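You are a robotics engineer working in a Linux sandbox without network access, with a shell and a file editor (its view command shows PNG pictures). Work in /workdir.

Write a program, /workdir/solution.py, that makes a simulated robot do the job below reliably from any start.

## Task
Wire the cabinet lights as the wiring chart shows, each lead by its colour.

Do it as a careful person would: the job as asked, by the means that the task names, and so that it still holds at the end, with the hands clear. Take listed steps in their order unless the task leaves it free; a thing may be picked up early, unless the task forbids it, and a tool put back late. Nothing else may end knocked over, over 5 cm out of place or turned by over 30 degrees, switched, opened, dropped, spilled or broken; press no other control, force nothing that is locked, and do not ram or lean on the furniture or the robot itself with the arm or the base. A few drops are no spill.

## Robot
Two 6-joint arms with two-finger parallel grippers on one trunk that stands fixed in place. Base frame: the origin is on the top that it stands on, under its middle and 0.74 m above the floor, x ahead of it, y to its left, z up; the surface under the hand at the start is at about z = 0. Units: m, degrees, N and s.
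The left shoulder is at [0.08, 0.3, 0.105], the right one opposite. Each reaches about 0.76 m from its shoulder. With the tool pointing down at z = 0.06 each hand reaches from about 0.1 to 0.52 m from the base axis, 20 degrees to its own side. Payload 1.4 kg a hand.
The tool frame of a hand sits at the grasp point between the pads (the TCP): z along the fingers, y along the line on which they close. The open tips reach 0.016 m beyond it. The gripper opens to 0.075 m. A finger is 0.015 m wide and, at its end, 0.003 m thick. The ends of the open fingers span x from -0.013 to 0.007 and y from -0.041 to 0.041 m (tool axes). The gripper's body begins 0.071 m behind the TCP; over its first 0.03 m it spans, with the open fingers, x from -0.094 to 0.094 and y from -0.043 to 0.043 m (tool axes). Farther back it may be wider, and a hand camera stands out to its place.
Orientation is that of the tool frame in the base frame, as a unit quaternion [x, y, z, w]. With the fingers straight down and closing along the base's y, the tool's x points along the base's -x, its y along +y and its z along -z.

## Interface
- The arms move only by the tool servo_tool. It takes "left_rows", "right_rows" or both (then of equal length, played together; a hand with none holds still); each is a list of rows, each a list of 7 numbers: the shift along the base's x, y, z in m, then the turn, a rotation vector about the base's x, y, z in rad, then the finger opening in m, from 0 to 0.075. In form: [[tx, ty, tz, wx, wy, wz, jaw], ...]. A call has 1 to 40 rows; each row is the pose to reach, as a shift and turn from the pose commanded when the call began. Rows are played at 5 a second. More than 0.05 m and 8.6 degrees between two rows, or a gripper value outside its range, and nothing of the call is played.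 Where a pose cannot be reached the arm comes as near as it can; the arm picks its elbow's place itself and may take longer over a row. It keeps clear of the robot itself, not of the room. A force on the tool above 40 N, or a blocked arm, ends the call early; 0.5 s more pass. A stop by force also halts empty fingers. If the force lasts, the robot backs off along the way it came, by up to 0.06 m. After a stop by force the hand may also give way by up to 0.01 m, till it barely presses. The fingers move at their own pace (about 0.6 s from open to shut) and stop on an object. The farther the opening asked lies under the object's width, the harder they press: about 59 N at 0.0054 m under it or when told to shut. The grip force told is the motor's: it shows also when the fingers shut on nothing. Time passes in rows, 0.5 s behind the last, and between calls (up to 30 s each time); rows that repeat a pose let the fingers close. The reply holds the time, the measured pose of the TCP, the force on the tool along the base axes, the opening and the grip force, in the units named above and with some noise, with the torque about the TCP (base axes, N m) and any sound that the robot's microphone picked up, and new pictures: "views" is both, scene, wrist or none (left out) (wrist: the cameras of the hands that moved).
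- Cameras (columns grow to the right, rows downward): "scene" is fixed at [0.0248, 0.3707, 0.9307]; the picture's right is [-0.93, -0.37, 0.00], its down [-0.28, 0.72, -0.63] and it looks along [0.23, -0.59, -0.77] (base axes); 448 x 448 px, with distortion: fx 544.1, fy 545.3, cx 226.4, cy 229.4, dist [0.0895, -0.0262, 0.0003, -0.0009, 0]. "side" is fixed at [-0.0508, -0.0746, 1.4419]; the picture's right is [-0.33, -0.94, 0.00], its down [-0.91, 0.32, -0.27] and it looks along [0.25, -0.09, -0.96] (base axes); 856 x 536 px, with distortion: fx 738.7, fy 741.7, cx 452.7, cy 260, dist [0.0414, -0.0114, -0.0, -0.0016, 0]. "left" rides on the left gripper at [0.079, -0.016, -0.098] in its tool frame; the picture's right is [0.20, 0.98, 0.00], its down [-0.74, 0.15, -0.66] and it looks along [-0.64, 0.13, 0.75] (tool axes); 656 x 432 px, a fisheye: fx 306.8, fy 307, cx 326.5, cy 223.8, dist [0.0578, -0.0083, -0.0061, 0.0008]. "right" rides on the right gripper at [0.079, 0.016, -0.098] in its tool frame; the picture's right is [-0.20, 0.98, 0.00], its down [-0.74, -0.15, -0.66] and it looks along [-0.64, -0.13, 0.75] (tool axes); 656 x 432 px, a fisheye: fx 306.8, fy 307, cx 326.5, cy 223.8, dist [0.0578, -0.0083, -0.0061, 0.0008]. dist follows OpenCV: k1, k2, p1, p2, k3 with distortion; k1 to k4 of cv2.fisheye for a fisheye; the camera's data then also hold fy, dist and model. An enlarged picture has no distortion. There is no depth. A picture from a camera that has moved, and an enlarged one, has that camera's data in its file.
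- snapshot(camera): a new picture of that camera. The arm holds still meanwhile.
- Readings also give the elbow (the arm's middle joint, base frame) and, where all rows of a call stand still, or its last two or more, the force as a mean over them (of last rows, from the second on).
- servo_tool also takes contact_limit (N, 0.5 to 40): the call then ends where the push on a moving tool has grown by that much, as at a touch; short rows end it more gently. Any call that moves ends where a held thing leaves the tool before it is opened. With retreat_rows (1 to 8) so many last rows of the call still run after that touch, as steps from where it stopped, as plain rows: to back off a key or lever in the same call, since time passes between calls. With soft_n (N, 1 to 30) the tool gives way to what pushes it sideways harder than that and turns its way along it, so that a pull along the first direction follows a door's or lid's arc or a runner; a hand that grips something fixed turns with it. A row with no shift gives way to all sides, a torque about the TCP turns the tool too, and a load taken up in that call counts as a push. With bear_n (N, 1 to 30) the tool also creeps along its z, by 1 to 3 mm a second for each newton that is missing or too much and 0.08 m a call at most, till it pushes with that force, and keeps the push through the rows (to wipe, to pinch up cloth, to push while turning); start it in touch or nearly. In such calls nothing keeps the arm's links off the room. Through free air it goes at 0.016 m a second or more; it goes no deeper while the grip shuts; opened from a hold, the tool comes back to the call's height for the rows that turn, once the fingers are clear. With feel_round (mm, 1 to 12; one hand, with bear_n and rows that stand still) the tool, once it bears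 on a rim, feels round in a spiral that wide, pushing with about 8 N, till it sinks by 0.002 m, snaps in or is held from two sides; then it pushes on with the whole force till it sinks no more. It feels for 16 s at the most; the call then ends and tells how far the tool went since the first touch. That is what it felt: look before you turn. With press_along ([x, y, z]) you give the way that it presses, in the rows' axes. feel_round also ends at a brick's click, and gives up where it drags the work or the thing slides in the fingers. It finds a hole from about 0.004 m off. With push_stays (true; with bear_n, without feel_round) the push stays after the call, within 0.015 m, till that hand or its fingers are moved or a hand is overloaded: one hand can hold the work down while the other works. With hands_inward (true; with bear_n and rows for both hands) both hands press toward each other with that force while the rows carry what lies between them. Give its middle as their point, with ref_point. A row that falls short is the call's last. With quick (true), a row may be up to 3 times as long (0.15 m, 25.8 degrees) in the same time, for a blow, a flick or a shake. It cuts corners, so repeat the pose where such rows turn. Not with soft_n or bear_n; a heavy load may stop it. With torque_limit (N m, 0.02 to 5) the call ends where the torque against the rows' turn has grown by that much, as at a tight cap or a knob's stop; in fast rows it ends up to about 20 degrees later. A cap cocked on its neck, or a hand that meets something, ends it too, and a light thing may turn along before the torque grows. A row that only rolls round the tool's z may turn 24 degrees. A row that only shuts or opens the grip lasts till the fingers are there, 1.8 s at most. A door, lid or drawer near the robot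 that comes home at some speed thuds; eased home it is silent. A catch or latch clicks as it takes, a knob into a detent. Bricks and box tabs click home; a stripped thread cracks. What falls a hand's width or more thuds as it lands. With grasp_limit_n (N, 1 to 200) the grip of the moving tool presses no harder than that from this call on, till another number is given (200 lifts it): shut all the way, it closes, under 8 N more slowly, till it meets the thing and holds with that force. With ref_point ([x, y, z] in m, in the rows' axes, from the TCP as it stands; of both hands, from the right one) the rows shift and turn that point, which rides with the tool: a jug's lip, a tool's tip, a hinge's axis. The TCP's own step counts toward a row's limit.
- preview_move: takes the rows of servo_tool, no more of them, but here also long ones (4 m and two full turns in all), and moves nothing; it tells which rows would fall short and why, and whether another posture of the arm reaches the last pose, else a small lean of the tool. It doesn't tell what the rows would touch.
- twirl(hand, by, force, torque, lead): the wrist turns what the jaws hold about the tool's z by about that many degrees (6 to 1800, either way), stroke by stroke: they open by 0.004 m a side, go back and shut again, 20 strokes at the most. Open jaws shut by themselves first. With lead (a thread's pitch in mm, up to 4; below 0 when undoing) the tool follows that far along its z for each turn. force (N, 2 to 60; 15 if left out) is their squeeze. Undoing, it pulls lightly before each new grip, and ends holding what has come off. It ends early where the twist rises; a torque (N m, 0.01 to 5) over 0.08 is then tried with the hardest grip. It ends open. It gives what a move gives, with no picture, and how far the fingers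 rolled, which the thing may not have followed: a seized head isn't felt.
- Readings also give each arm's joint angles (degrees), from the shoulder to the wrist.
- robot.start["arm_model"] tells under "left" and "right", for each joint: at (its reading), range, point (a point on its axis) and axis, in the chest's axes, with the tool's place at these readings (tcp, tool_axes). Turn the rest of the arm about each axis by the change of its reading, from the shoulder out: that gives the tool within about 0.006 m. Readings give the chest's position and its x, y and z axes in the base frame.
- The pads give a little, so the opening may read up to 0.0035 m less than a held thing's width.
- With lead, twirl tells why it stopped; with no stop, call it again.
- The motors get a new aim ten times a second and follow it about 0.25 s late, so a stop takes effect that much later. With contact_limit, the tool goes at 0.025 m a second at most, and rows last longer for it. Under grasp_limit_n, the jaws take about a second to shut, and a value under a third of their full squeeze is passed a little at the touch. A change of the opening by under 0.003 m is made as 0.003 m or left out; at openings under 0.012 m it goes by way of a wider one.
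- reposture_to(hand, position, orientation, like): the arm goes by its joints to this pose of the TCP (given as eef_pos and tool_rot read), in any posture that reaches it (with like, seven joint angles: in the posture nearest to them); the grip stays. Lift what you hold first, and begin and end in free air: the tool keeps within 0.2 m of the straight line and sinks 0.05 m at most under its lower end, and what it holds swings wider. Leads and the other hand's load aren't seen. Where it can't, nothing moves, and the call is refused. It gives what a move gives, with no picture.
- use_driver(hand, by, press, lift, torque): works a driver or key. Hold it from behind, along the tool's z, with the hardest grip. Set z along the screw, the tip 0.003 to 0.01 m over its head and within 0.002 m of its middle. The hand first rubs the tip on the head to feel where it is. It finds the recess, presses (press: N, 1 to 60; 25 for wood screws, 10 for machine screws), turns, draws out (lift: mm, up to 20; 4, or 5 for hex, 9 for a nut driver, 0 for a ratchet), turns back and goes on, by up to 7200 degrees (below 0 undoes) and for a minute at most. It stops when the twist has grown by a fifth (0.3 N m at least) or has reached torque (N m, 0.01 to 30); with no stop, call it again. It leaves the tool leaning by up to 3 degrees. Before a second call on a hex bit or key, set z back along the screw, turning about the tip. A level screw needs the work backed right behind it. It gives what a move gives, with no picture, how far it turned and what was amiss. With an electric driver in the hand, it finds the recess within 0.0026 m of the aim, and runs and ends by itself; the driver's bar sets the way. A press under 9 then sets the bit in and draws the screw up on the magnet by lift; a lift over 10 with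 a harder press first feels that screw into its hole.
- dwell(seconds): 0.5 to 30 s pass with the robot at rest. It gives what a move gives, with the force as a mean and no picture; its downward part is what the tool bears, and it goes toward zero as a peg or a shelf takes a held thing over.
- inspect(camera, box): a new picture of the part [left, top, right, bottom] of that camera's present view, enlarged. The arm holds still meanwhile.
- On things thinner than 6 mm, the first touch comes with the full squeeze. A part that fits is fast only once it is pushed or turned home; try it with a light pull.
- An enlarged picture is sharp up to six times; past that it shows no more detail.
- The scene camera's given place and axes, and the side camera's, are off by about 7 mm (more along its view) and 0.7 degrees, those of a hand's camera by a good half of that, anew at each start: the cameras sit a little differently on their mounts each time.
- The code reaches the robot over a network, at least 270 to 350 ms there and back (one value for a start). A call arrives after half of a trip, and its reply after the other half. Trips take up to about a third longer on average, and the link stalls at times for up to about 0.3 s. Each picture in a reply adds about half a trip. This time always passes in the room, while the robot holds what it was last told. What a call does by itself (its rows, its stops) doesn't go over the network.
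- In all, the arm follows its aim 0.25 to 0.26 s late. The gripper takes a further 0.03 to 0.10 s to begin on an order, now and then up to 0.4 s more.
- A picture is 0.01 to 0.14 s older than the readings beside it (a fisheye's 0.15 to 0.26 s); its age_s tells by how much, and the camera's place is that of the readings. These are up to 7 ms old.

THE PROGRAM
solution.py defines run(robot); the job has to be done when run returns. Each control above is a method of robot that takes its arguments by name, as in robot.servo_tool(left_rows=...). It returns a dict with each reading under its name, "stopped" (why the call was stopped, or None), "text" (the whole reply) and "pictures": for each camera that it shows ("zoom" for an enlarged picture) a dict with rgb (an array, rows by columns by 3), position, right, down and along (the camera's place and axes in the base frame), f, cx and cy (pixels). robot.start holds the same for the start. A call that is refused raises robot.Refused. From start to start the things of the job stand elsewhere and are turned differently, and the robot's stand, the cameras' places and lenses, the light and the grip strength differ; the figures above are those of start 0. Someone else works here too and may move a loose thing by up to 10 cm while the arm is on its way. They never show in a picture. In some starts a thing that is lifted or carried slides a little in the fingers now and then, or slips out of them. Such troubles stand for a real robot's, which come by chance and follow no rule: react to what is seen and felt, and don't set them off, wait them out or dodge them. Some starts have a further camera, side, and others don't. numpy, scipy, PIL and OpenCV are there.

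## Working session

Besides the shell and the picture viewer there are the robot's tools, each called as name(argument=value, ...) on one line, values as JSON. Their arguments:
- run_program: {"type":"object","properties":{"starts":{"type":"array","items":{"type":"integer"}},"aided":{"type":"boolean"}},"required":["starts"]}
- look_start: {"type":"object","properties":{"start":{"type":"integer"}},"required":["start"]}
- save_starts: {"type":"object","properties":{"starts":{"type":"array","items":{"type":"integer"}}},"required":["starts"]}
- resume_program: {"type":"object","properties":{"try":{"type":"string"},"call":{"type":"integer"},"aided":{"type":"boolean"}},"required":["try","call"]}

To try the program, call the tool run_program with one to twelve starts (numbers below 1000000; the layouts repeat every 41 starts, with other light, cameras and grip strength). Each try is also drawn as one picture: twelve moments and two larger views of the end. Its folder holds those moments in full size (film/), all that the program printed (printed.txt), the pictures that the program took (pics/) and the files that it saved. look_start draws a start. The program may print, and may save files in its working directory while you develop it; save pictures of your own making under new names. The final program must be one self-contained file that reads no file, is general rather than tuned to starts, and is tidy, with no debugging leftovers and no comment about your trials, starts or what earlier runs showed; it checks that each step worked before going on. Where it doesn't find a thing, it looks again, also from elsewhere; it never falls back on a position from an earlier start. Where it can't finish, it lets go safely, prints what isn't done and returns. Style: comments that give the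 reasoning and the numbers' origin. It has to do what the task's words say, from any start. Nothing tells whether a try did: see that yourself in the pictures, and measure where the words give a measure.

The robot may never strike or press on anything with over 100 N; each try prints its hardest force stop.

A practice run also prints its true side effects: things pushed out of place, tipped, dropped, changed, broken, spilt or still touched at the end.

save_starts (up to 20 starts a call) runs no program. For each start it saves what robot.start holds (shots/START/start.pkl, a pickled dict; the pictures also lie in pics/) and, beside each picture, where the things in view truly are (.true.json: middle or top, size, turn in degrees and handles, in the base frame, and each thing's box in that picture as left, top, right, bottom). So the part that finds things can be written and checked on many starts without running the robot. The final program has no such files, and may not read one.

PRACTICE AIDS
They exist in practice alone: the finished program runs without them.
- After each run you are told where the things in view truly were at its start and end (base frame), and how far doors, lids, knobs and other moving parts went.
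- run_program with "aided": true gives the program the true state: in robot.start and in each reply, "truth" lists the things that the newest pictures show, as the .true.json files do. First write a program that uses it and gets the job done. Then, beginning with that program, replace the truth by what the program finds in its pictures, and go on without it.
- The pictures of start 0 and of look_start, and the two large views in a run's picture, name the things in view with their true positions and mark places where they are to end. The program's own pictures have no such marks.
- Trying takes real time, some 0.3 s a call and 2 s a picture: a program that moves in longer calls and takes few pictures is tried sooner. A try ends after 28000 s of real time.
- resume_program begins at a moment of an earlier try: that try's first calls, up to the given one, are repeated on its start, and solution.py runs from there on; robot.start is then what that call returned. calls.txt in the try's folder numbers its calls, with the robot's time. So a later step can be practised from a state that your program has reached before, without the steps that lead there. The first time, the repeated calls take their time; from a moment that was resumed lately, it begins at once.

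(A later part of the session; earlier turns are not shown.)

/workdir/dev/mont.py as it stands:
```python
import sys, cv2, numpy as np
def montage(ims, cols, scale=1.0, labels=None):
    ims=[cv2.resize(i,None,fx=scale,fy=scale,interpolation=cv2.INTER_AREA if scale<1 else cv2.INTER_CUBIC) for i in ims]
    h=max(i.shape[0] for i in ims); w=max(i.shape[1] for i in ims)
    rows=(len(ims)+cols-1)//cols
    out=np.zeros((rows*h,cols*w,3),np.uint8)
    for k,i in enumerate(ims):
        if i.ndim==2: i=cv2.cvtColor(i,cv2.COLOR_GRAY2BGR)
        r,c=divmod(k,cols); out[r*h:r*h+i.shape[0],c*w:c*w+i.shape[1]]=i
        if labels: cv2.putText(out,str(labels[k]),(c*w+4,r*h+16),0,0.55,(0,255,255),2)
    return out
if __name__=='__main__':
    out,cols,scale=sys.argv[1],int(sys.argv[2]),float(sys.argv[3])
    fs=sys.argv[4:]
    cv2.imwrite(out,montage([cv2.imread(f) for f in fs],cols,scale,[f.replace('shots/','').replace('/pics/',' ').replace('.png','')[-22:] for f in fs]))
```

View /workdir/dev/m.png

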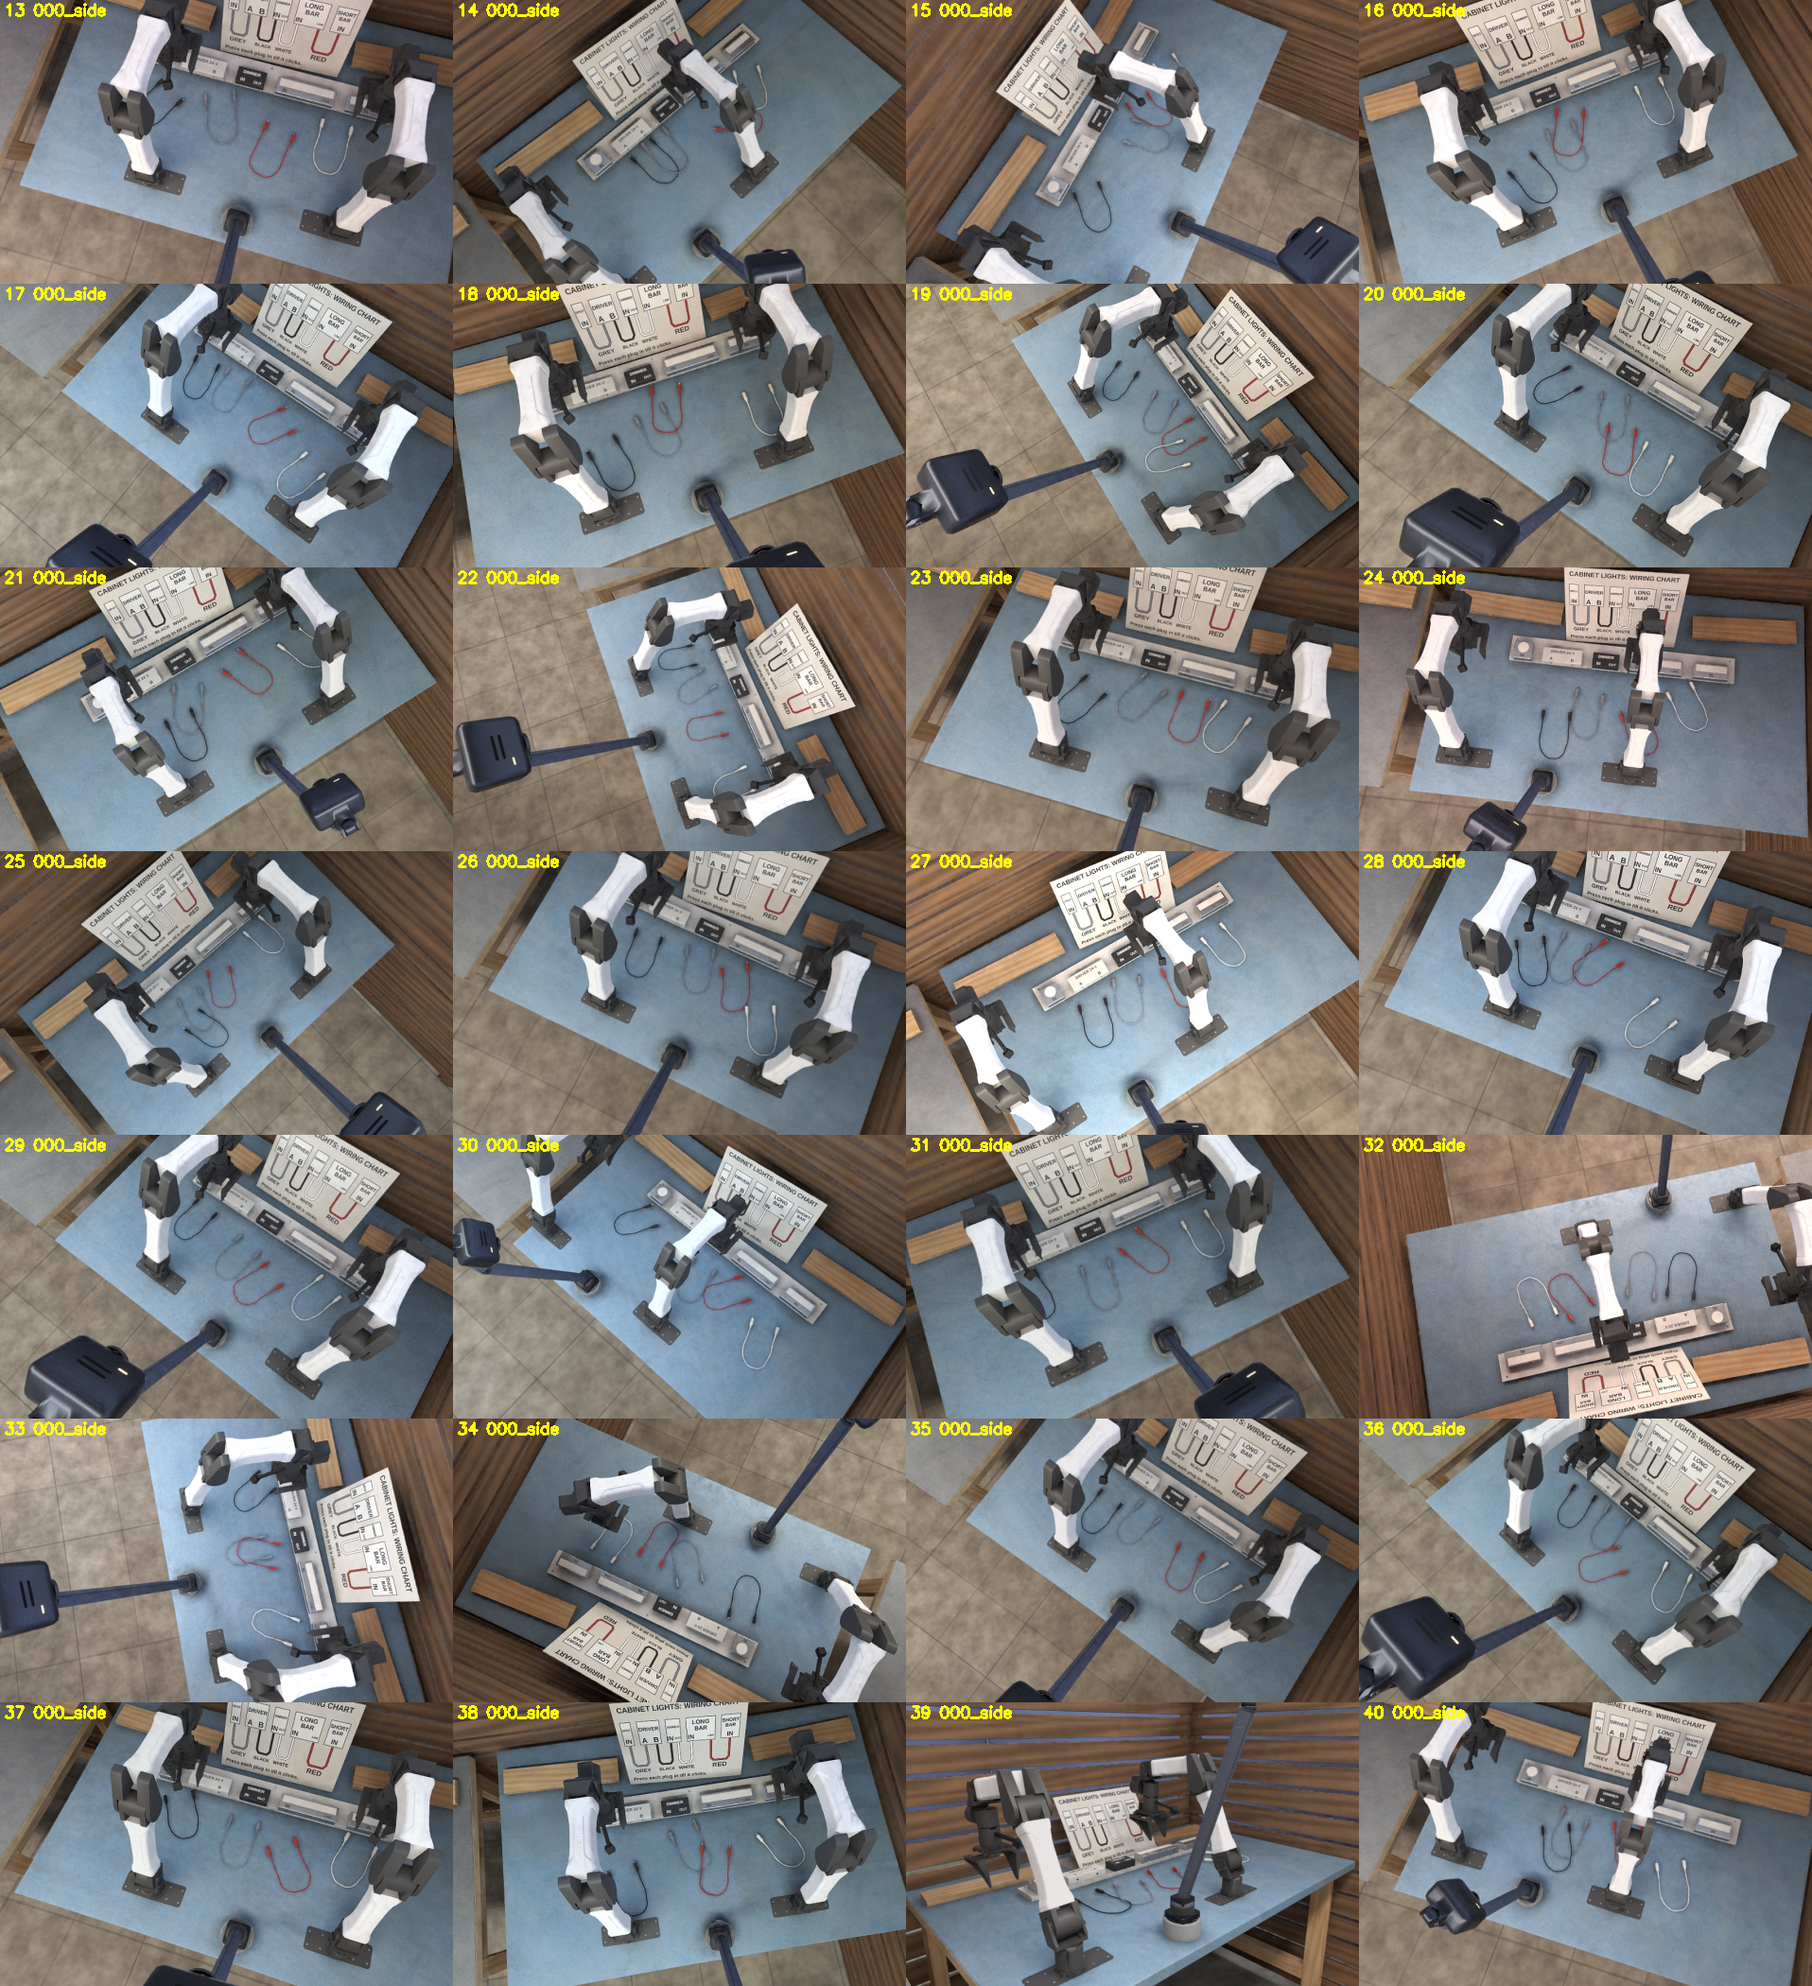

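View /workdir/dev/m2.png

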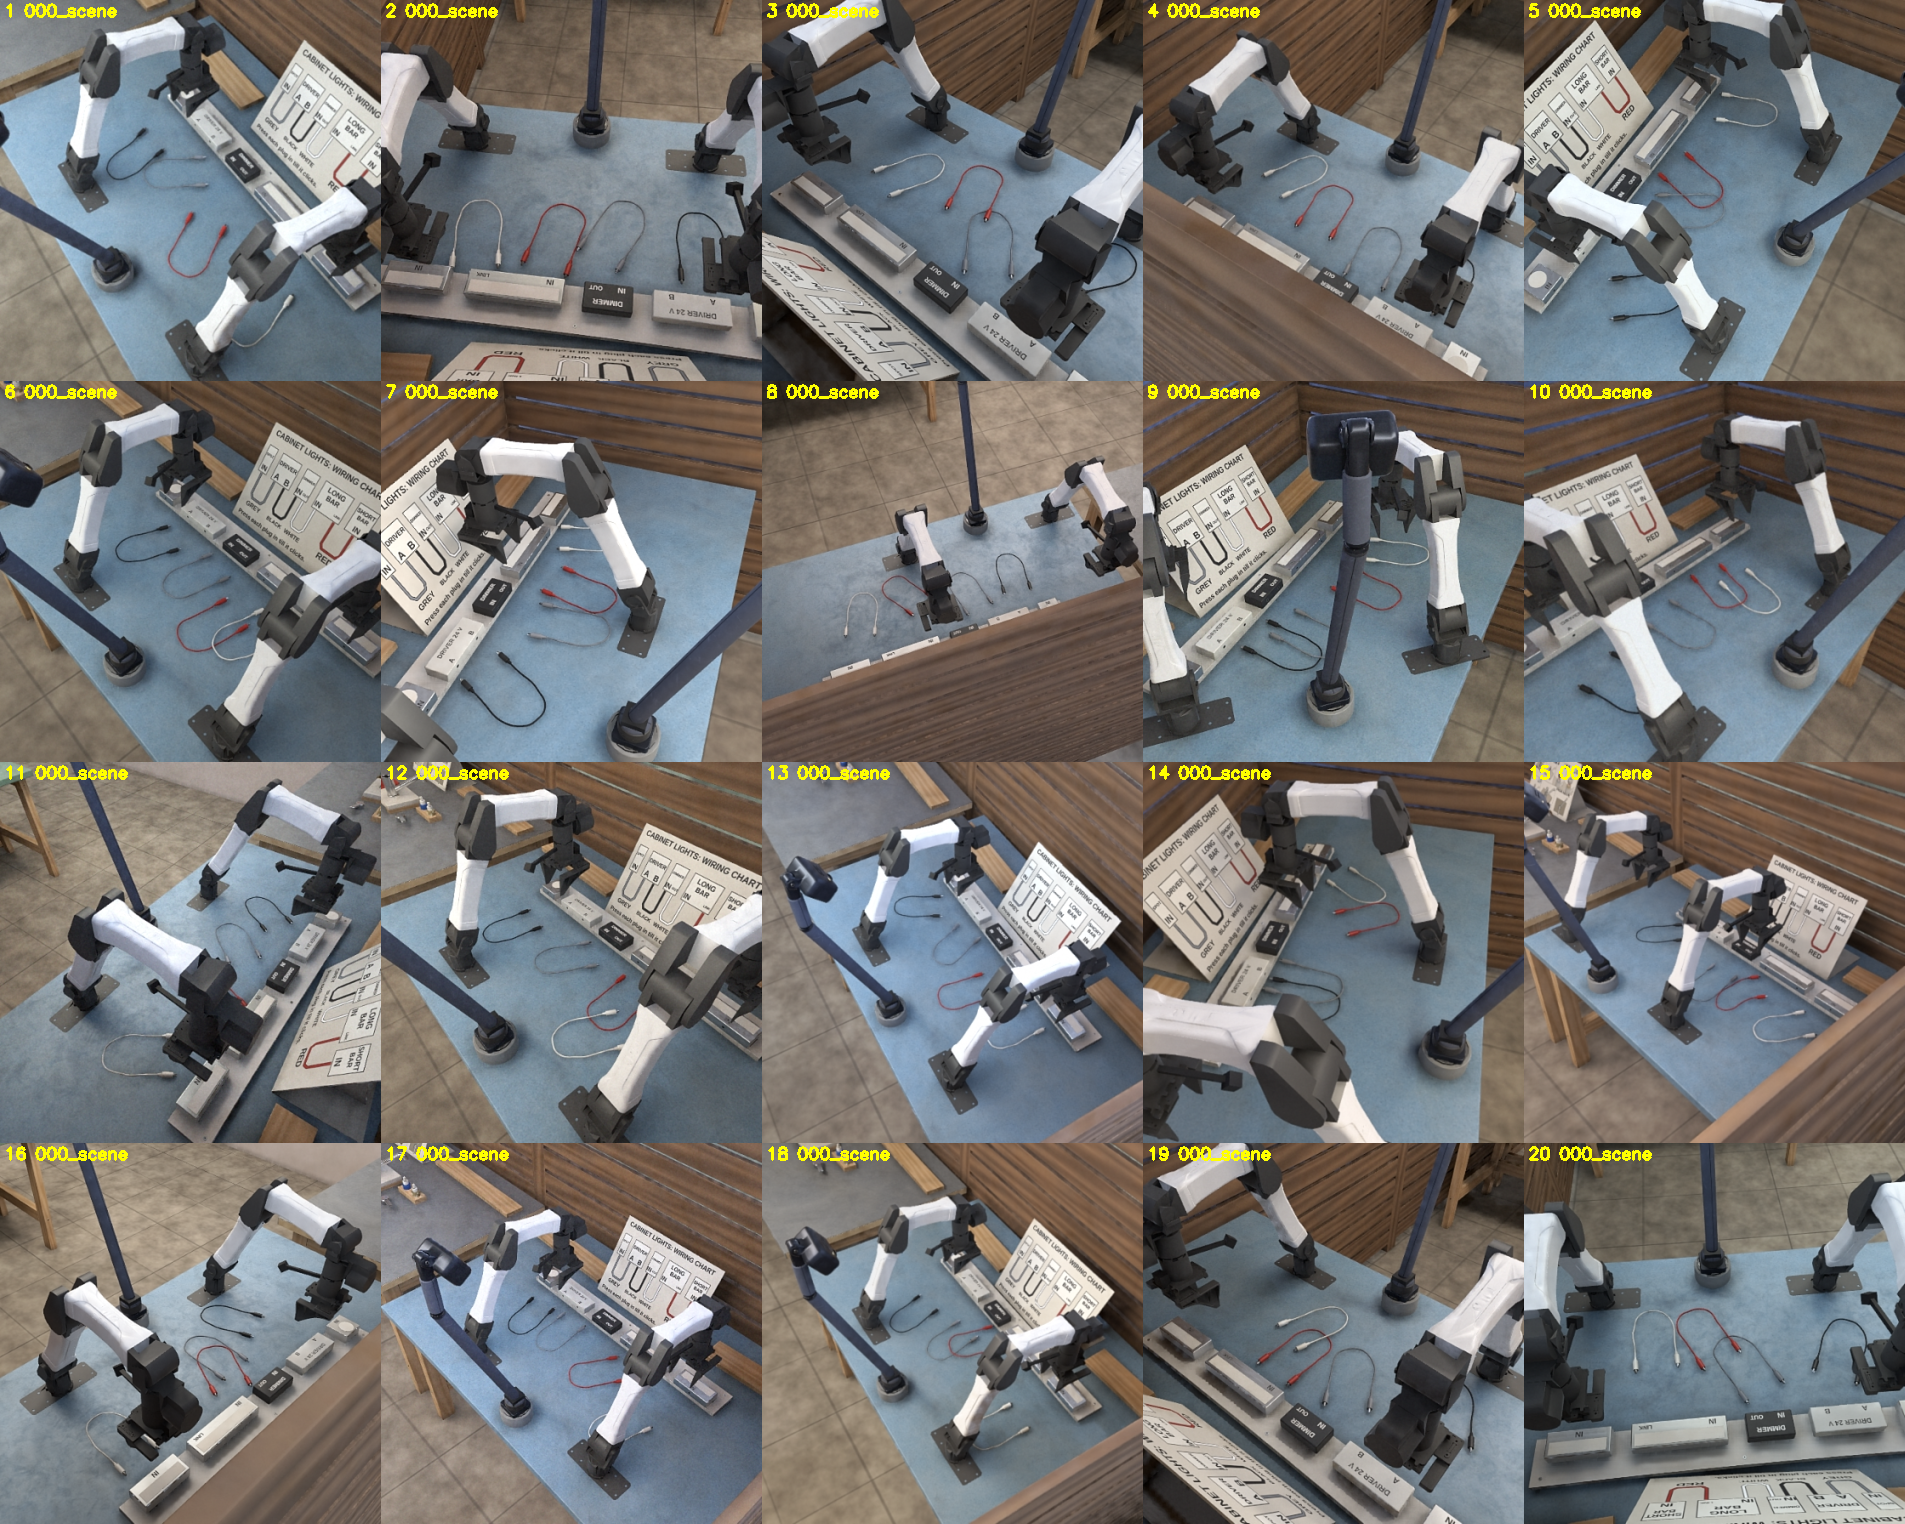

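```bash
cd /workdir; cat > dev/truth.py <<'E'
import json,glob,pickle,numpy as np
def truth(s):
    T={}
    for f in glob.glob(f'/workdir/shots/{s}/pics/*.true.json'):
        for t in json.load(open(f))['things']:
            T[(t['name'],tuple(t['centre']))]=t
    return list(T.values())
def start(s): return pickle.load(open(f'/workdir/shots/{s}/start.pkl','rb'))
if __name__=='__main__':
    names=set()
    for s in range(45):
        T=truth(s); d=start(s)
        names|={t['name'] for t in T}
        ch=[t for t in T if t['name']=='wiring chart']
        o=f"{s:2d} ch {ch[0]['centre'][:2]} {ch[0]['yaw']:.0f}" if ch else f'{s}'
        for c in ['black','grey','red','white']:
            o+=' |'+c[0]+' '+' '.join(f"{t['centre'][0]*1000:.0f},{t['centre'][1]*1000:.0f},{t['yaw']+90:.0f}" for t in T if t['name']==c+' plug')
        print(o)
    print(names)
    for s in range(0,12):
        d=start(s); print(d['left_eef_pos'],d['right_eef_pos'],d['chest position'],[ (k,p['rgb'].shape[:2],p['f'],p['model']) for k,p in d['pictures'].items()])
E
python3 dev/truth.py
```

```text
 0 ch [0.649, -0.273] -91 |b 253,57,30 303,-29,30 |g 336,-165,26 363,-258,23 |r 350,-324,-14 342,-425,-16 |w 218,-458,34 273,-540,34
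 1 ch [0.686, -0.012] -90 |b 296,369,21 300,269,13 |g 388,190,-30 338,104,-31 |r 252,31,31 304,-54,31 |w 294,-208,19 326,-303,19
 2 ch [0.66, 0.038] -87 |b 377,332,3 383,233,3 |g 379,102,-25 336,13,-25 |r 402,-10,-10 383,-108,-11 |w 397,-166,10 414,-265,10
 3 ch [0.66, 0.002] -89 |b 287,295,-32 235,209,-32 |g 330,159,34 386,77,34 |r 241,29,19 274,-66,20 |w 337,-188,-18 305,-283,-18
 4 ch [0.663, 0.017] -87 |b 372,301,-17 344,205,-17 |g 381,166,9 396,67,9 |r 328,-22,9 343,-121,9 |w 288,-207,-21 252,-300,-21
 5 ch [0.653, 0.003] -89 |b 276,369,38 338,291,38 |g 319,118,33 372,35,32 |r 404,-14,-15 377,-111,-16 |w 365,-272,20 400,-366,20
 6 ch [0.669, 0.017] -90 |b 368,316,-21 332,222,-21 |g 391,144,-12 371,46,-12 |r 315,-6,-9 299,-106,-5 |w 369,-96,-13 346,-194,-13
 7 ch [0.61, -0.286] -89 |b 358,7,-23 319,-85,-23 |g 277,-167,9 292,-266,8 |r 311,-305,-10 293,-403,-10 |w 335,-479,21 370,-572,21
 8 ch [0.662, -0.283] -86 |b 343,80,-9 327,-18,-9 |g 348,-81,10 364,-180,10 |r 249,-284,30 299,-370,30 |w 328,-505,-18 297,-600,-18
 9 ch [0.568, 0.147] -48 |b 210,141,43 278,68,43 |g 232,70,40 295,-7,40 |r 350,-121,38 412,-200,38 |w 443,-253,64 532,-298,63
10 ch [0.654, 0.035] -86 |b 307,342,15 332,246,15 |g 351,134,5 360,35,5 |r 392,-75,-16 364,-172,-16 |w 310,-111,-12 289,-209,-12
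11 ch [0.667, -0.003] -85 |b 368,338,-31 317,252,-31 |g 361,136,-39 298,58,-39 |r 417,-52,-22 379,-145,-22 |w 321,-250,34 377,-332,34
12 ch [0.644, 0.006] -91 |b 331,385,-10 314,287,-10 |g 390,136,-28 343,48,-28 |r 375,-40,4 383,-140,4 |w 273,-106,-26 228,-196,-26
13 ch [0.649, 0.007] -89 |b 379,383,-31 328,297,-31 |g 366,214,20 401,121,20 |r 327,-11,-11 308,-110,-11 |w 388,-193,-1 386,-293,-1
14 ch [0.656, -0.267] -92 |b 403,-6,4 411,-105,4 |g 416,-69,-3 411,-170,-3 |r 275,-323,38 337,-402,38 |w 400,-528,-30 351,-615,-30
15 ch [0.672, -0.3] -92 |b 406,88,-39 344,11,-39 |g 326,-187,8 340,-286,8 |r 397,-329,-34 342,-412,-34 |w 378,-544,-32 325,-629,-32
16 ch [0.665, 0.025] -89 |b 247,293,20 281,199,20 |g 334,122,-5 335,23,-1 |r 401,64,-26 358,-27,-22 |w 369,-248,-1 368,-348,-1
17 ch [0.678, 0.039] -90 |b 350,370,12 371,272,12 |g 382,230,5 392,131,5 |r 379,-41,-31 327,-127,-31 |w 281,-212,-16 253,-308,-16
18 ch [0.647, 0.01] -90 |b 262,321,14 286,224,14 |g 324,137,10 341,38,10 |r 415,57,-15 389,-40,-15 |w 284,-248,-1 283,-348,-1
19 ch [0.673, 0.033] -87 |b 267,351,24 308,260,24 |g 325,137,31 376,52,31 |r 386,-40,-2 383,-140,-2 |w 297,-95,-17 266,-190,-18
20 ch [0.652, 0.03] -93 |b 361,307,-27 316,218,-27 |g 339,126,26 383,36,26 |r 246,36,25 288,-55,25 |w 269,-110,4 276,-210,4
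21 ch [0.659, 0.006] -94 |b 301,236,-5 291,138,-7 |g 397,152,-28 350,64,-28 |r 352,-40,22 390,-133,22 |w 331,-267,21 366,-360,21
22 ch [0.675, 0.04] -88 |b 331,356,-9 315,258,-9 |g 336,219,16 364,123,16 |r 340,1,-9 323,-97,-9 |w 348,-257,3 354,-357,3
23 ch [0.681, 0.022] -89 |b 341,313,-28 294,225,-28 |g 409,109,-29 360,22,-29 |r 376,-40,-6 365,-140,-6 |w 383,-192,-23 343,-284,-23
24 ch [0.652, -0.213] -88 |b 246,40,2 249,-60,2 |g 341,-75,-8 327,-174,-8 |r 269,-254,22 306,-347,22 |w 368,-420,30 419,-506,30
25 ch [0.677, 0.014] -89 |b 255,245,14 280,148,15 |g 371,193,-13 349,95,-13 |r 382,18,-32 329,-67,-32 |w 400,-226,6 411,-325,6
26 ch [0.658, 0.03] -85 |b 348,334,7 360,234,7 |g 374,127,16 402,31,16 |r 351,-25,35 408,-106,35 |w 257,-169,28 304,-257,28
27 ch [0.661, -0.3] -96 |b 382,35,-15 355,-61,-15 |g 401,-124,-24 360,-215,-24 |r 334,-307,-9 319,-406,-9 |w 365,-514,7 377,-613,7
28 ch [0.656, 0.022] -86 |b 291,380,29 339,293,29 |g 379,232,-4 368,132,-5 |r 408,86,-34 352,3,-34 |w 272,-158,-31 220,-244,-31
29 ch [0.676, 0.014] -91 |b 380,382,-5 372,283,-5 |g 351,146,-8 337,47,-8 |r 320,1,-22 283,-92,-22 |w 401,-196,-17 372,-291,-17
30 ch [0.659, -0.325] -85 |b 408,63,-31 357,-23,-31 |g 343,-243,10 359,-341,10 |r 407,-429,-33 353,-513,-33 |w 300,-579,20 334,-672,20
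31 ch [0.651, 0.011] -89 |b 391,414,11 411,316,11 |g 346,165,-6 335,65,-6 |r 351,5,27 396,-84,27 |w 350,-244,2 354,-344,2
32 ch [0.648, -0.267] -92 |b 392,41,-21 357,-53,-21 |g 354,-104,-18 323,-198,-18 |r 326,-338,28 372,-427,28 |w 333,-477,15 358,-574,15
33 ch [0.667, 0.013] -92 |b 363,397,31 414,311,31 |g 329,127,1 333,38,1 |r 384,84,-25 343,-9,-25 |w 389,-225,-31 338,-310,-31
34 |b 320,105,11 339,7,11 |g 257,-147,35 315,-228,35 |r 275,-317,0 264,-416,-7 |w 339,-498,-10 322,-597,-10
35 ch [0.677, 0.015] -89 |b 324,349,-1 322,250,-1 |g 377,188,-11 359,90,-11 |r 320,-38,11 340,-136,11 |w 367,-230,-26 324,-319,-26
36 ch [0.649, 0.043] -90 |b 370,324,14 394,227,14 |g 399,158,10 416,60,10 |r 296,23,-30 247,-64,-30 |w 376,-164,15 401,-261,15
37 ch [0.667, 0.031] -90 |b 370,385,30 419,298,30 |g 363,138,0 364,38,0 |r 291,-19,36 350,-100,36 |w 419,-263,-14 394,-359,-14
38 ch [0.672, 0.019] -94 |b 259,351,12 281,253,12 |g 371,112,16 396,16,14 |r 305,8,-11 280,-88,-14 |w 311,-208,30 361,-295,30
39 ch [0.657, -0.249] -86 |b 348,102,8 357,6,9 |g 363,-62,-27 323,-151,-26 |r 373,-230,-26 329,-320,-26 |w 316,-495,38 377,-574,38
40 ch [0.627, -0.241] -90 |b 235,37,23 275,-54,22 |g 329,-12,-3 307,-111,1 |r 331,-216,18 362,-311,18 |w 226,-408,23 265,-500,23
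41 ch [0.649, -0.273] -91 |b 253,57,30 303,-29,30 |g 336,-165,26 363,-258,23 |r 350,-324,-14 342,-425,-16 |w 218,-458,34 273,-540,34
42 ch [0.686, -0.012] -90 |b 296,369,21 300,269,13 |g 388,190,-30 338,104,-31 |r 252,31,31 304,-54,31 |w 294,-208,19 326,-303,19
43 ch [0.66, 0.038] -87 |b 377,332,3 383,233,3 |g 379,102,-25 336,13,-25 |r 402,-10,-10 383,-108,-11 |w 397,-166,10 414,-265,10
44 ch [0.66, 0.002] -89 |b 287,295,-32 235,209,-32 |g 330,159,34 386,77,34 |r 241,29,19 274,-66,20 |w 337,-188,-18 305,-283,-18
{'white lead', 'grey plug', 'grey lead', 'red lead', 'black plug', 'pine offcut', 'red plug', 'black lead', 'white plug', 'wiring chart'}
[0.3994, 0.2964, 0.1206] [0.3995, -0.2973, 0.1308] [0.0001, -0.0, 0.1049] [('scene', (448, 448), 544.1, 'radial'), ('right', (432, 656), 306.8, 'fisheye'), ('left', (432, 656), 306.8, 'fisheye'), ('side', (536, 856), 738.7, 'radial')]
[0.3993, 0.2967, 0.1296] [0.3997, -0.2968, 0.1305] [-0.0001, -0.0001, 0.105] [('scene', (448, 448), 571.4, 'radial'), ('right', (432, 656), 306.8, 'fisheye'), ('left', (432, 656), 306.8, 'fisheye'), ('side', (536, 856), 486.0, 'radial')]
[0.3993, 0.2964, 0.126] [0.4, -0.297, 0.1305] [-0.0002, 0.0, 0.1049] [('scene', (448, 448), 502.5, 'radial'), ('right', (432, 656), 306.8, 'fisheye'), ('left', (432, 656), 306.8, 'fisheye'), ('side', (536, 856), 483.9, 'radial')]
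[0.3995, 0.2962, 0.1205] [0.4001, -0.2968, 0.1306] [-0.0001, -0.0001, 0.1049] [('scene', (448, 448), 490.5, 'radial'), ('right', (432, 656), 306.8, 'fisheye'), ('left', (432, 656), 306.8, 'fisheye'), ('side', (536, 856), 447.4, 'radial')]
[0.3997, 0.2965, 0.1299] [0.3997, -0.2966, 0.1308] [0.0, 0.0001, 0.1051] [('scene', (448, 448), 598.6, 'radial'), ('right', (432, 656), 306.8, 'fisheye'), ('left', (432, 656), 306.8, 'fisheye'), ('side', (536, 856), 502.6, 'radial')]
[0.3966, 0.2963, 0.1314] [0.3999, -0.2971, 0.1305] [0.0001, 0.0, 0.1052] [('scene', (448, 448), 598.6, 'radial'), ('right', (432, 656), 306.8, 'fisheye'), ('left', (432, 656), 306.8, 'fisheye'), ('side', (536, 856), 564.9, 'radial')]
[0.3993, 0.2965, 0.1341] [0.3994, -0.2968, 0.1306] [0.0001, -0.0, 0.1049] [('scene', (448, 448), 583.6, 'radial'), ('right', (432, 656), 306.8, 'fisheye'), ('left', (432, 656), 306.8, 'fisheye'), ('side', (536, 856), 525.4, 'radial')]
[0.3991, 0.2966, 0.1244] [0.3995, -0.2974, 0.1307] [0.0001, -0.0001, 0.1051] [('scene', (448, 448), 556.4, 'radial'), ('right', (432, 656), 306.8, 'fisheye'), ('left', (432, 656), 306.8, 'fisheye'), ('side', (536, 856), 682.7, 'radial')]
[0.3999, 0.2966, 0.1302] [0.3993, -0.2969, 0.1307] [-0.0001, -0.0002, 0.1049] [('scene', (448, 448), 598.6, 'radial'), ('right', (432, 656), 306.8, 'fisheye'), ('left', (432, 656), 306.8, 'fisheye'), ('side', (536, 856), 738.7, 'radial')]
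[0.3083, 0.2966, 0.13] [0.3992, -0.2963, 0.1306] [-0.0001, -0.0, 0.1051] [('scene', (448, 448), 598.6, 'radial'), ('right', (432, 656), 306.8, 'fisheye'), ('left', (432, 656), 306.8, 'fisheye'), ('side', (536, 856), 538.2, 'radial')]
[0.3997, 0.2962, 0.1216] [0.3998, -0.2971, 0.1308] [0.0001, 0.0001, 0.1051] [('scene', (448, 448), 426.5, 'radial'), ('right', (432, 656), 306.8, 'fisheye'), ('left', (432, 656), 306.8, 'fisheye'), ('side', (536, 856), 469.5, 'radial')]
[0.3997, 0.2964, 0.1152] [0.3997, -0.2967, 0.1307] [-0.0001, -0.0001, 0.1051] [('scene', (448, 448), 392.8, 'radial'), ('right', (432, 656), 306.8, 'fisheye'), ('left', (432, 656), 306.8, 'fisheye'), ('side', (536, 856), 570.8, 'radial')]
```

```bash
cd /workdir; cat > dev/lib0.py <<'E'
import numpy as np, pickle, time
from scipy.spatial.transform import Rotation as Rot
DOWN=np.array([[-1,0,0],[0,1,0],[0,0,-1.]])
def Rz(d): return Rot.from_euler('z',d,degrees=True).as_matrix()
def Ry(d): return Rot.from_euler('y',d,degrees=True).as_matrix()
def Rx(d): return Rot.from_euler('x',d,degrees=True).as_matrix()
class Bot:
    def __init__(s,robot):
        s.r=robot; s.last=robot.start; s.jaw={h:robot.start[h+'_grip_width'] for h in('left','right')}; s.log=[]
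    def call(s,name,**k):
        o=getattr(s.r,name)(**k)
        s.log.append((name,k,{a:b for a,b in o.items()}))
        if 'left_eef_pos' in o or 'right_eef_pos' in o: s.last={**s.last,**o}
        return o
    def pose(s,h): return np.array(s.last[h+'_eef_pos']),Rot.from_quat(s.last[h+'_tool_rot']).as_matrix()
    def shift(s,h,d,w=(0,0,0),jaw=None,step=0.03,hold=1,n=None,**k):
        if jaw is not None: s.jaw[h]=jaw
        d=np.array(d,float);w=np.array(w,float)
        n=n or int(max(1,np.ceil(np.linalg.norm(d)/step),np.ceil(np.degrees(np.linalg.norm(w))/7)))
        rows=[[*map(float,d*i/n),*map(float,w*i/n),s.jaw[h]] for i in range(1,n+1)]
        rows+=[rows[-1]]*hold
        return s.call('servo_tool',**{h+'_rows':rows},**k)
    def go(s,h,p,R,jaw=None,it=1,**k):
        for _ in range(it):
            p0,R0=s.pose(h)
            o=s.shift(h,np.array(p)-p0,Rot.from_matrix(R@R0.T).as_rotvec(),jaw,**k)
            p1,R1=s.pose(h)
            print(h,'t',o['time'],'err',np.round((p1-p)*1000,1),np.round(np.degrees(Rot.from_matrix(R1@R.T).as_rotvec()),1),'F',o[h+'_wrist_force'],o['stopped'])
        return o
    def save(s): pickle.dump(s.log,open('log.pkl','wb'))
E
cat > dev/e1.py <<'E'
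def run(robot):
    b=Bot(robot)
    print(robot.start.keys()); print(robot.start.get('truth'))
    h='right'
    o=b.go(h,[0.36,-0.25,0.10],DOWN,it=3)
    print(o['text'])
    o=b.call('snapshot',camera=h); print(o['text']); print(o.keys())
    o=b.call('inspect',camera=h,box=[250,150,450,300]); print(o['text']); print({k:v for k,v in o['pictures']['zoom'].items() if k!='rgb'},o['pictures']['zoom']['rgb'].shape)
    o=b.call('inspect',camera=h,box=[0,0,656,432]); print({k:v for k,v in o['pictures']['zoom'].items() if k!='rgb'},o['pictures']['zoom']['rgb'].shape)
    o=b.go(h,[0.40,-0.25,0.05],DOWN,it=3)
    o=b.call('snapshot',camera=h)
    o=b.call('inspect',camera=h,box=[230,130,430,330])
    o=b.call('inspect',camera=h,box=[280,130,380,230])
    o=b.go(h,[0.25,-0.25,0.25],DOWN,it=2)
    o=b.call('snapshot',camera=h)
    o=b.go(h,[0.35,-0.25,0.25],Ry(30)@DOWN,it=2)
    o=b.call('snapshot',camera=h)
    o=b.call('inspect',camera='side',box=[240,80,670,330]); print({k:v for k,v in o['pictures']['zoom'].items() if k!='rgb'},o['pictures']['zoom']['rgb'].shape)
    b.save()
E
cat dev/lib0.py dev/e1.py > solution.py
```

```text
(no output)
```

run_program(starts=[0], aided=true)

```text
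start 0: the program ran to its end; ended at 20 s after 19 calls; force stops 0; side effects: none; picture: runs/004_start0/film.png
truly, at the start (base frame, m): grey lead middle [0.257, -0.252, 0.003]; grey plug middle [0.336, -0.165, 0.006], turned -64.0 degrees; grey plug middle [0.363, -0.258, 0.006], turned -67.0 degrees; black lead middle [0.191, -0.036, 0.002]; black plug middle [0.253, 0.057, 0.006], turned -60.0 degrees; black plug middle [0.303, -0.029, 0.006], turned -60.0 degrees; white lead middle [0.162, -0.555, 0.002]; white plug middle [0.218, -0.458, 0.006], turned -56.0 degrees; white plug middle [0.273, -0.54, 0.006], turned -56.0 degrees; red lead middle [0.248, -0.353, 0.003]; red plug middle [0.35, -0.324, 0.006], turned -104.0 degrees; red plug middle [0.342, -0.425, 0.006], turned -106.0 degrees; wiring chart middle [0.649, -0.273, 0.133], turned -91.0 degrees; pine offcut middle [0.66, 0.18, 0.01], turned -92.0 degrees
truly, at the end (base frame, m): grey lead middle [0.257, -0.252, 0.003]; grey plug middle [0.336, -0.165, 0.006], turned -64.0 degrees; grey plug middle [0.363, -0.258, 0.006], turned -67.0 degrees; black lead middle [0.191, -0.036, 0.002]; black plug middle [0.253, 0.057, 0.006], turned -60.0 degrees; black plug middle [0.303, -0.029, 0.006], turned -60.0 degrees; white lead middle [0.162, -0.555, 0.002]; white plug middle [0.218, -0.458, 0.006], turned -56.0 degrees; white plug middle [0.273, -0.54, 0.006], turned -56.0 degrees; red lead middle [0.248, -0.353, 0.003]; red plug middle [0.35, -0.324, 0.006], turned -104.0 degrees; red plug middle [0.342, -0.425, 0.006], turned -106.0 degrees; pine offcut middle [0.66, 0.18, 0.01], turned -92.0 degrees; wiring chart middle [0.649, -0.273, 0.133], turned -91.0 degrees
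 0.01], 'size': [0.42, 0.09, 0.019], 'yaw': -92.0, 'tilt': 0, 'foot_top_z': [0.0, 0.019]}]
right t 1.6 err [-1.8 -0.6 -0.3] [0.5 0.5 0.5] F [4.6, 0.2, 0.8] None
right t 2.8 err [-0.4  0.3 -0.2] [-0.1  0.   0. ] F [-1.8, -0.7, -0.8] None
right t 4.2 err [1.7 0.9 0.9] [-0.1 -0.3  0. ] F [-3.6, -0.6, -1.9] None
time: 4.2
left_eef_pos: [0.3995, 0.2963, 0.1207]
left_tool_rot: [-0.003, 1.0, -0.004, 0.004]
left_wrist_force: [0.7, 1.1, -0.3]
left_wrist_torque: [-0.01, 0.01, -0.01]
left_grip_width: 0.075
left_grasp_force: 0.0
left_joint angles: [0.3, 24.6, 0.0, 75.5, 79.5, 89.5, 0.7]
left_elbow: [0.19, 0.2989, 0.3448]
right_eef_pos: [0.3617, -0.2491, 0.1009]
right_tool_rot: [0.0, 1.0, -0.001, 0.003]
right_wrist_force: [-3.6, -0.6, -1.9]
right_wrist_torque: [0.04, 0.02, 0.01]
right_grip_width: 0.075
right_grasp_force: 0.1
right_joint angles: [8.4, 16.8, 0.0, 90.7, 72.2, 90.1, 8.5]
right_elbow: [0.155, -0.286, 0.3578]
right joints allow a turn about the tool's z of: [110.0, -130.0]
chest position: [0.0001, -0.0, 0.1049]
chest axes: [[1.0, 0.0, 0.0], [0.0, 1.0, 0.0], [0.0, 0.0, 1.0]]
taken
dict_keys(['stopped', 'text', 'taken', 'truth', 'pictures'])
3.11 times; it has an f, cx and cy of its own
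{'position': array([ 0.282 , -0.2323,  0.1982]), 'right': array([ 0.2045,  0.9789, -0.0011]), 'down': array([ 0.7341, -0.1525,  0.6618]), 'along': array([ 0.6475, -0.1362, -0.7497]), 'f': 954.1, 'cx': 246.2, 'cy': 323.6, 'age_s': 0.162} (656, 656, 3)
{'position': array([ 0.282 , -0.2323,  0.1982]), 'right': array([ 0.2045,  0.9789, -0.0011]), 'down': array([ 0.734 , -0.1525,  0.6619]), 'along': array([ 0.6476, -0.1362, -0.7497]), 'f': 152.9, 'cx': 327.8, 'cy': 327.8, 'age_s': 0.185} (656, 656, 3)
right t 7.5 err [-1.3 -0.5  0.8] [-0.2  0.2 -0.9] F [-3.2, -0.2, -0.1] None
right t 8.9 err [ 0.1 -0.2  0. ] [ 0.  -0.1  0.1] F [-2.2, -0.6, 0.9] None
right t 10.2 err [ 0.2 -0.3  0. ] [ 0.  -0.1  0.2] F [-2.7, -0.5, -0.3] None
right t 14.6 err [ 52.8  -0.4 -71.9] [ 0.  -0.2  0.7] F [0.4, -0.3, -1.8] None
right t 15.7 err [ 51.7  -0.6 -70.6] [ 0.1 -0.6  0.6] F [1.9, 0.1, 2.3] None
right t 17.4 err [-48.6  -0.6 -70.4] [  0.3 -30.6   0.5] F [3.4, 0.1, 1.4] None
right t 18.4 err [-48.6  -0.6 -70.4] [  0.3 -30.6   0.5] F [2.6, 0.2, 1.3] None
{'position': array([-0.0508, -0.0746,  1.4419]), 'right': array([-0.333 , -0.9429,  0.    ]), 'down': array([-0.9088,  0.3209, -0.2665]), 'along': array([ 0.2513, -0.0888, -0.9638]), 'f': 1476.0, 'cx': 422.7, 'cy': 377.3, 'age_s': 0.026} (537, 856, 3)
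```

```bash
cd /workdir; ls runs/004_start0 runs/004_start0/pics; cat runs/004_start0/calls.txt | cut -c1-200; head -c 1500 runs/004_start0/printed.txt; cd runs/004_start0/pics; python3 /workdir/dev/mont.py /workdir/dev/m.png 3 1 $(ls *.png | grep -v ^000)
```

```text
runs/004_start0:
calls.txt
film
film.png
log.pkl
pics
printed.txt
solution.py

runs/004_start0/pics:
000_left.json
000_left.png
000_right.json
000_right.png
000_scene.json
000_scene.png
000_side.json
000_side.png
004_right.json
004_right.png
005_zoom.json
005_zoom.png
007_zoom.json
007_zoom.png
012_right.json
012_right.png
013_zoom.json
013_zoom.png
014_zoom.json
014_zoom.png
018_right.json
018_right.png
021_right.json
021_right.png
022_zoom.json
022_zoom.png
1 1.6 s servo_tool
2 2.8 s servo_tool
3 4.2 s servo_tool
4 4.6 s snapshot
5 5.1 s inspect
6 5.7 s inspect
7 7.5 s servo_tool
8 8.9 s servo_tool
9 10.2 s servo_tool
10 10.6 s snapshot
11 11.2 s inspect
12 11.8 s inspect
13 14.6 s servo_tool
14 15.7 s servo_tool
15 16.0 s snapshot
16 17.4 s servo_tool
17 18.4 s servo_tool
18 18.9 s snapshot
19 19.4 s inspect
dict_keys(['stopped', 'text', 'time', 'left_eef_pos', 'left_tool_rot', 'left_wrist_force', 'left_wrist_torque', 'left_grip_width', 'left_grasp_force', 'left_joint angles', 'left_elbow', 'right_eef_pos', 'right_tool_rot', 'right_wrist_force', 'right_wrist_torque', 'right_grip_width', 'right_grasp_force', 'right_joint angles', 'right_elbow', 'chest position', 'chest axes', 'truth', 'pictures', 'arm_model'])
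[{'name': 'grey lead', 'centre': [0.257, -0.252, 0.003], 'corners': [[0.317, -0.174, 0.006], [0.199, -0.249, 0.002], [0.228, -0.307, 0.004], [0.344, -0.266, 0.006]], 'top_z': 0.006}, {'name': 'grey plug', 'centre': [0.336, -0.165, 0.006], 'size': [0.012, 0.012, 0.046], 'yaw': -64.0, 'tilt': 90, 'foot_top_z': [0.0, 0.012]}, {'name': 'grey plug', 'centre': [0.363, -0.258, 0.006], 'size': [0.012, 0.012, 0.046], 'yaw': -67.0, 'tilt': 90, 'foot_top_z': [-0.001, 0.013]}, {'name': 'black lead', 'centre': [0.191, -0.036, 0.002], 'corners': [[0.235, 0.047, 0.006], [0.134, -0.032, 0.002], [0.165, -0.091, 0.002], [0.285, -0.04, 0.006]], 'top_z': 0.006}, {'name': 'black plug', 'centre': [0.253, 0.057, 0.006], 'size': [0.012, 0.012, 0.046], 'yaw': -60.0, 'tilt': 90, 'foot_top_z': [0.0, 0.013]}, {'name': 'black plug', 'centre': [0.303, -0.029, 0.006], 'size': [0.012, 0.012, 0.046], 'yaw': -60.0, 'tilt': 90, 'foot_top_z': [0.0, 0.013]}, {'name': 'white lead', 'centre': [0.162, -0.555, 0.002], 'corners': [[0.2, -0.469, 0.006], [0.105, -0.555, 0.002], [0.136, -0.61, 0.002], [0.256, -0.552, 0
```

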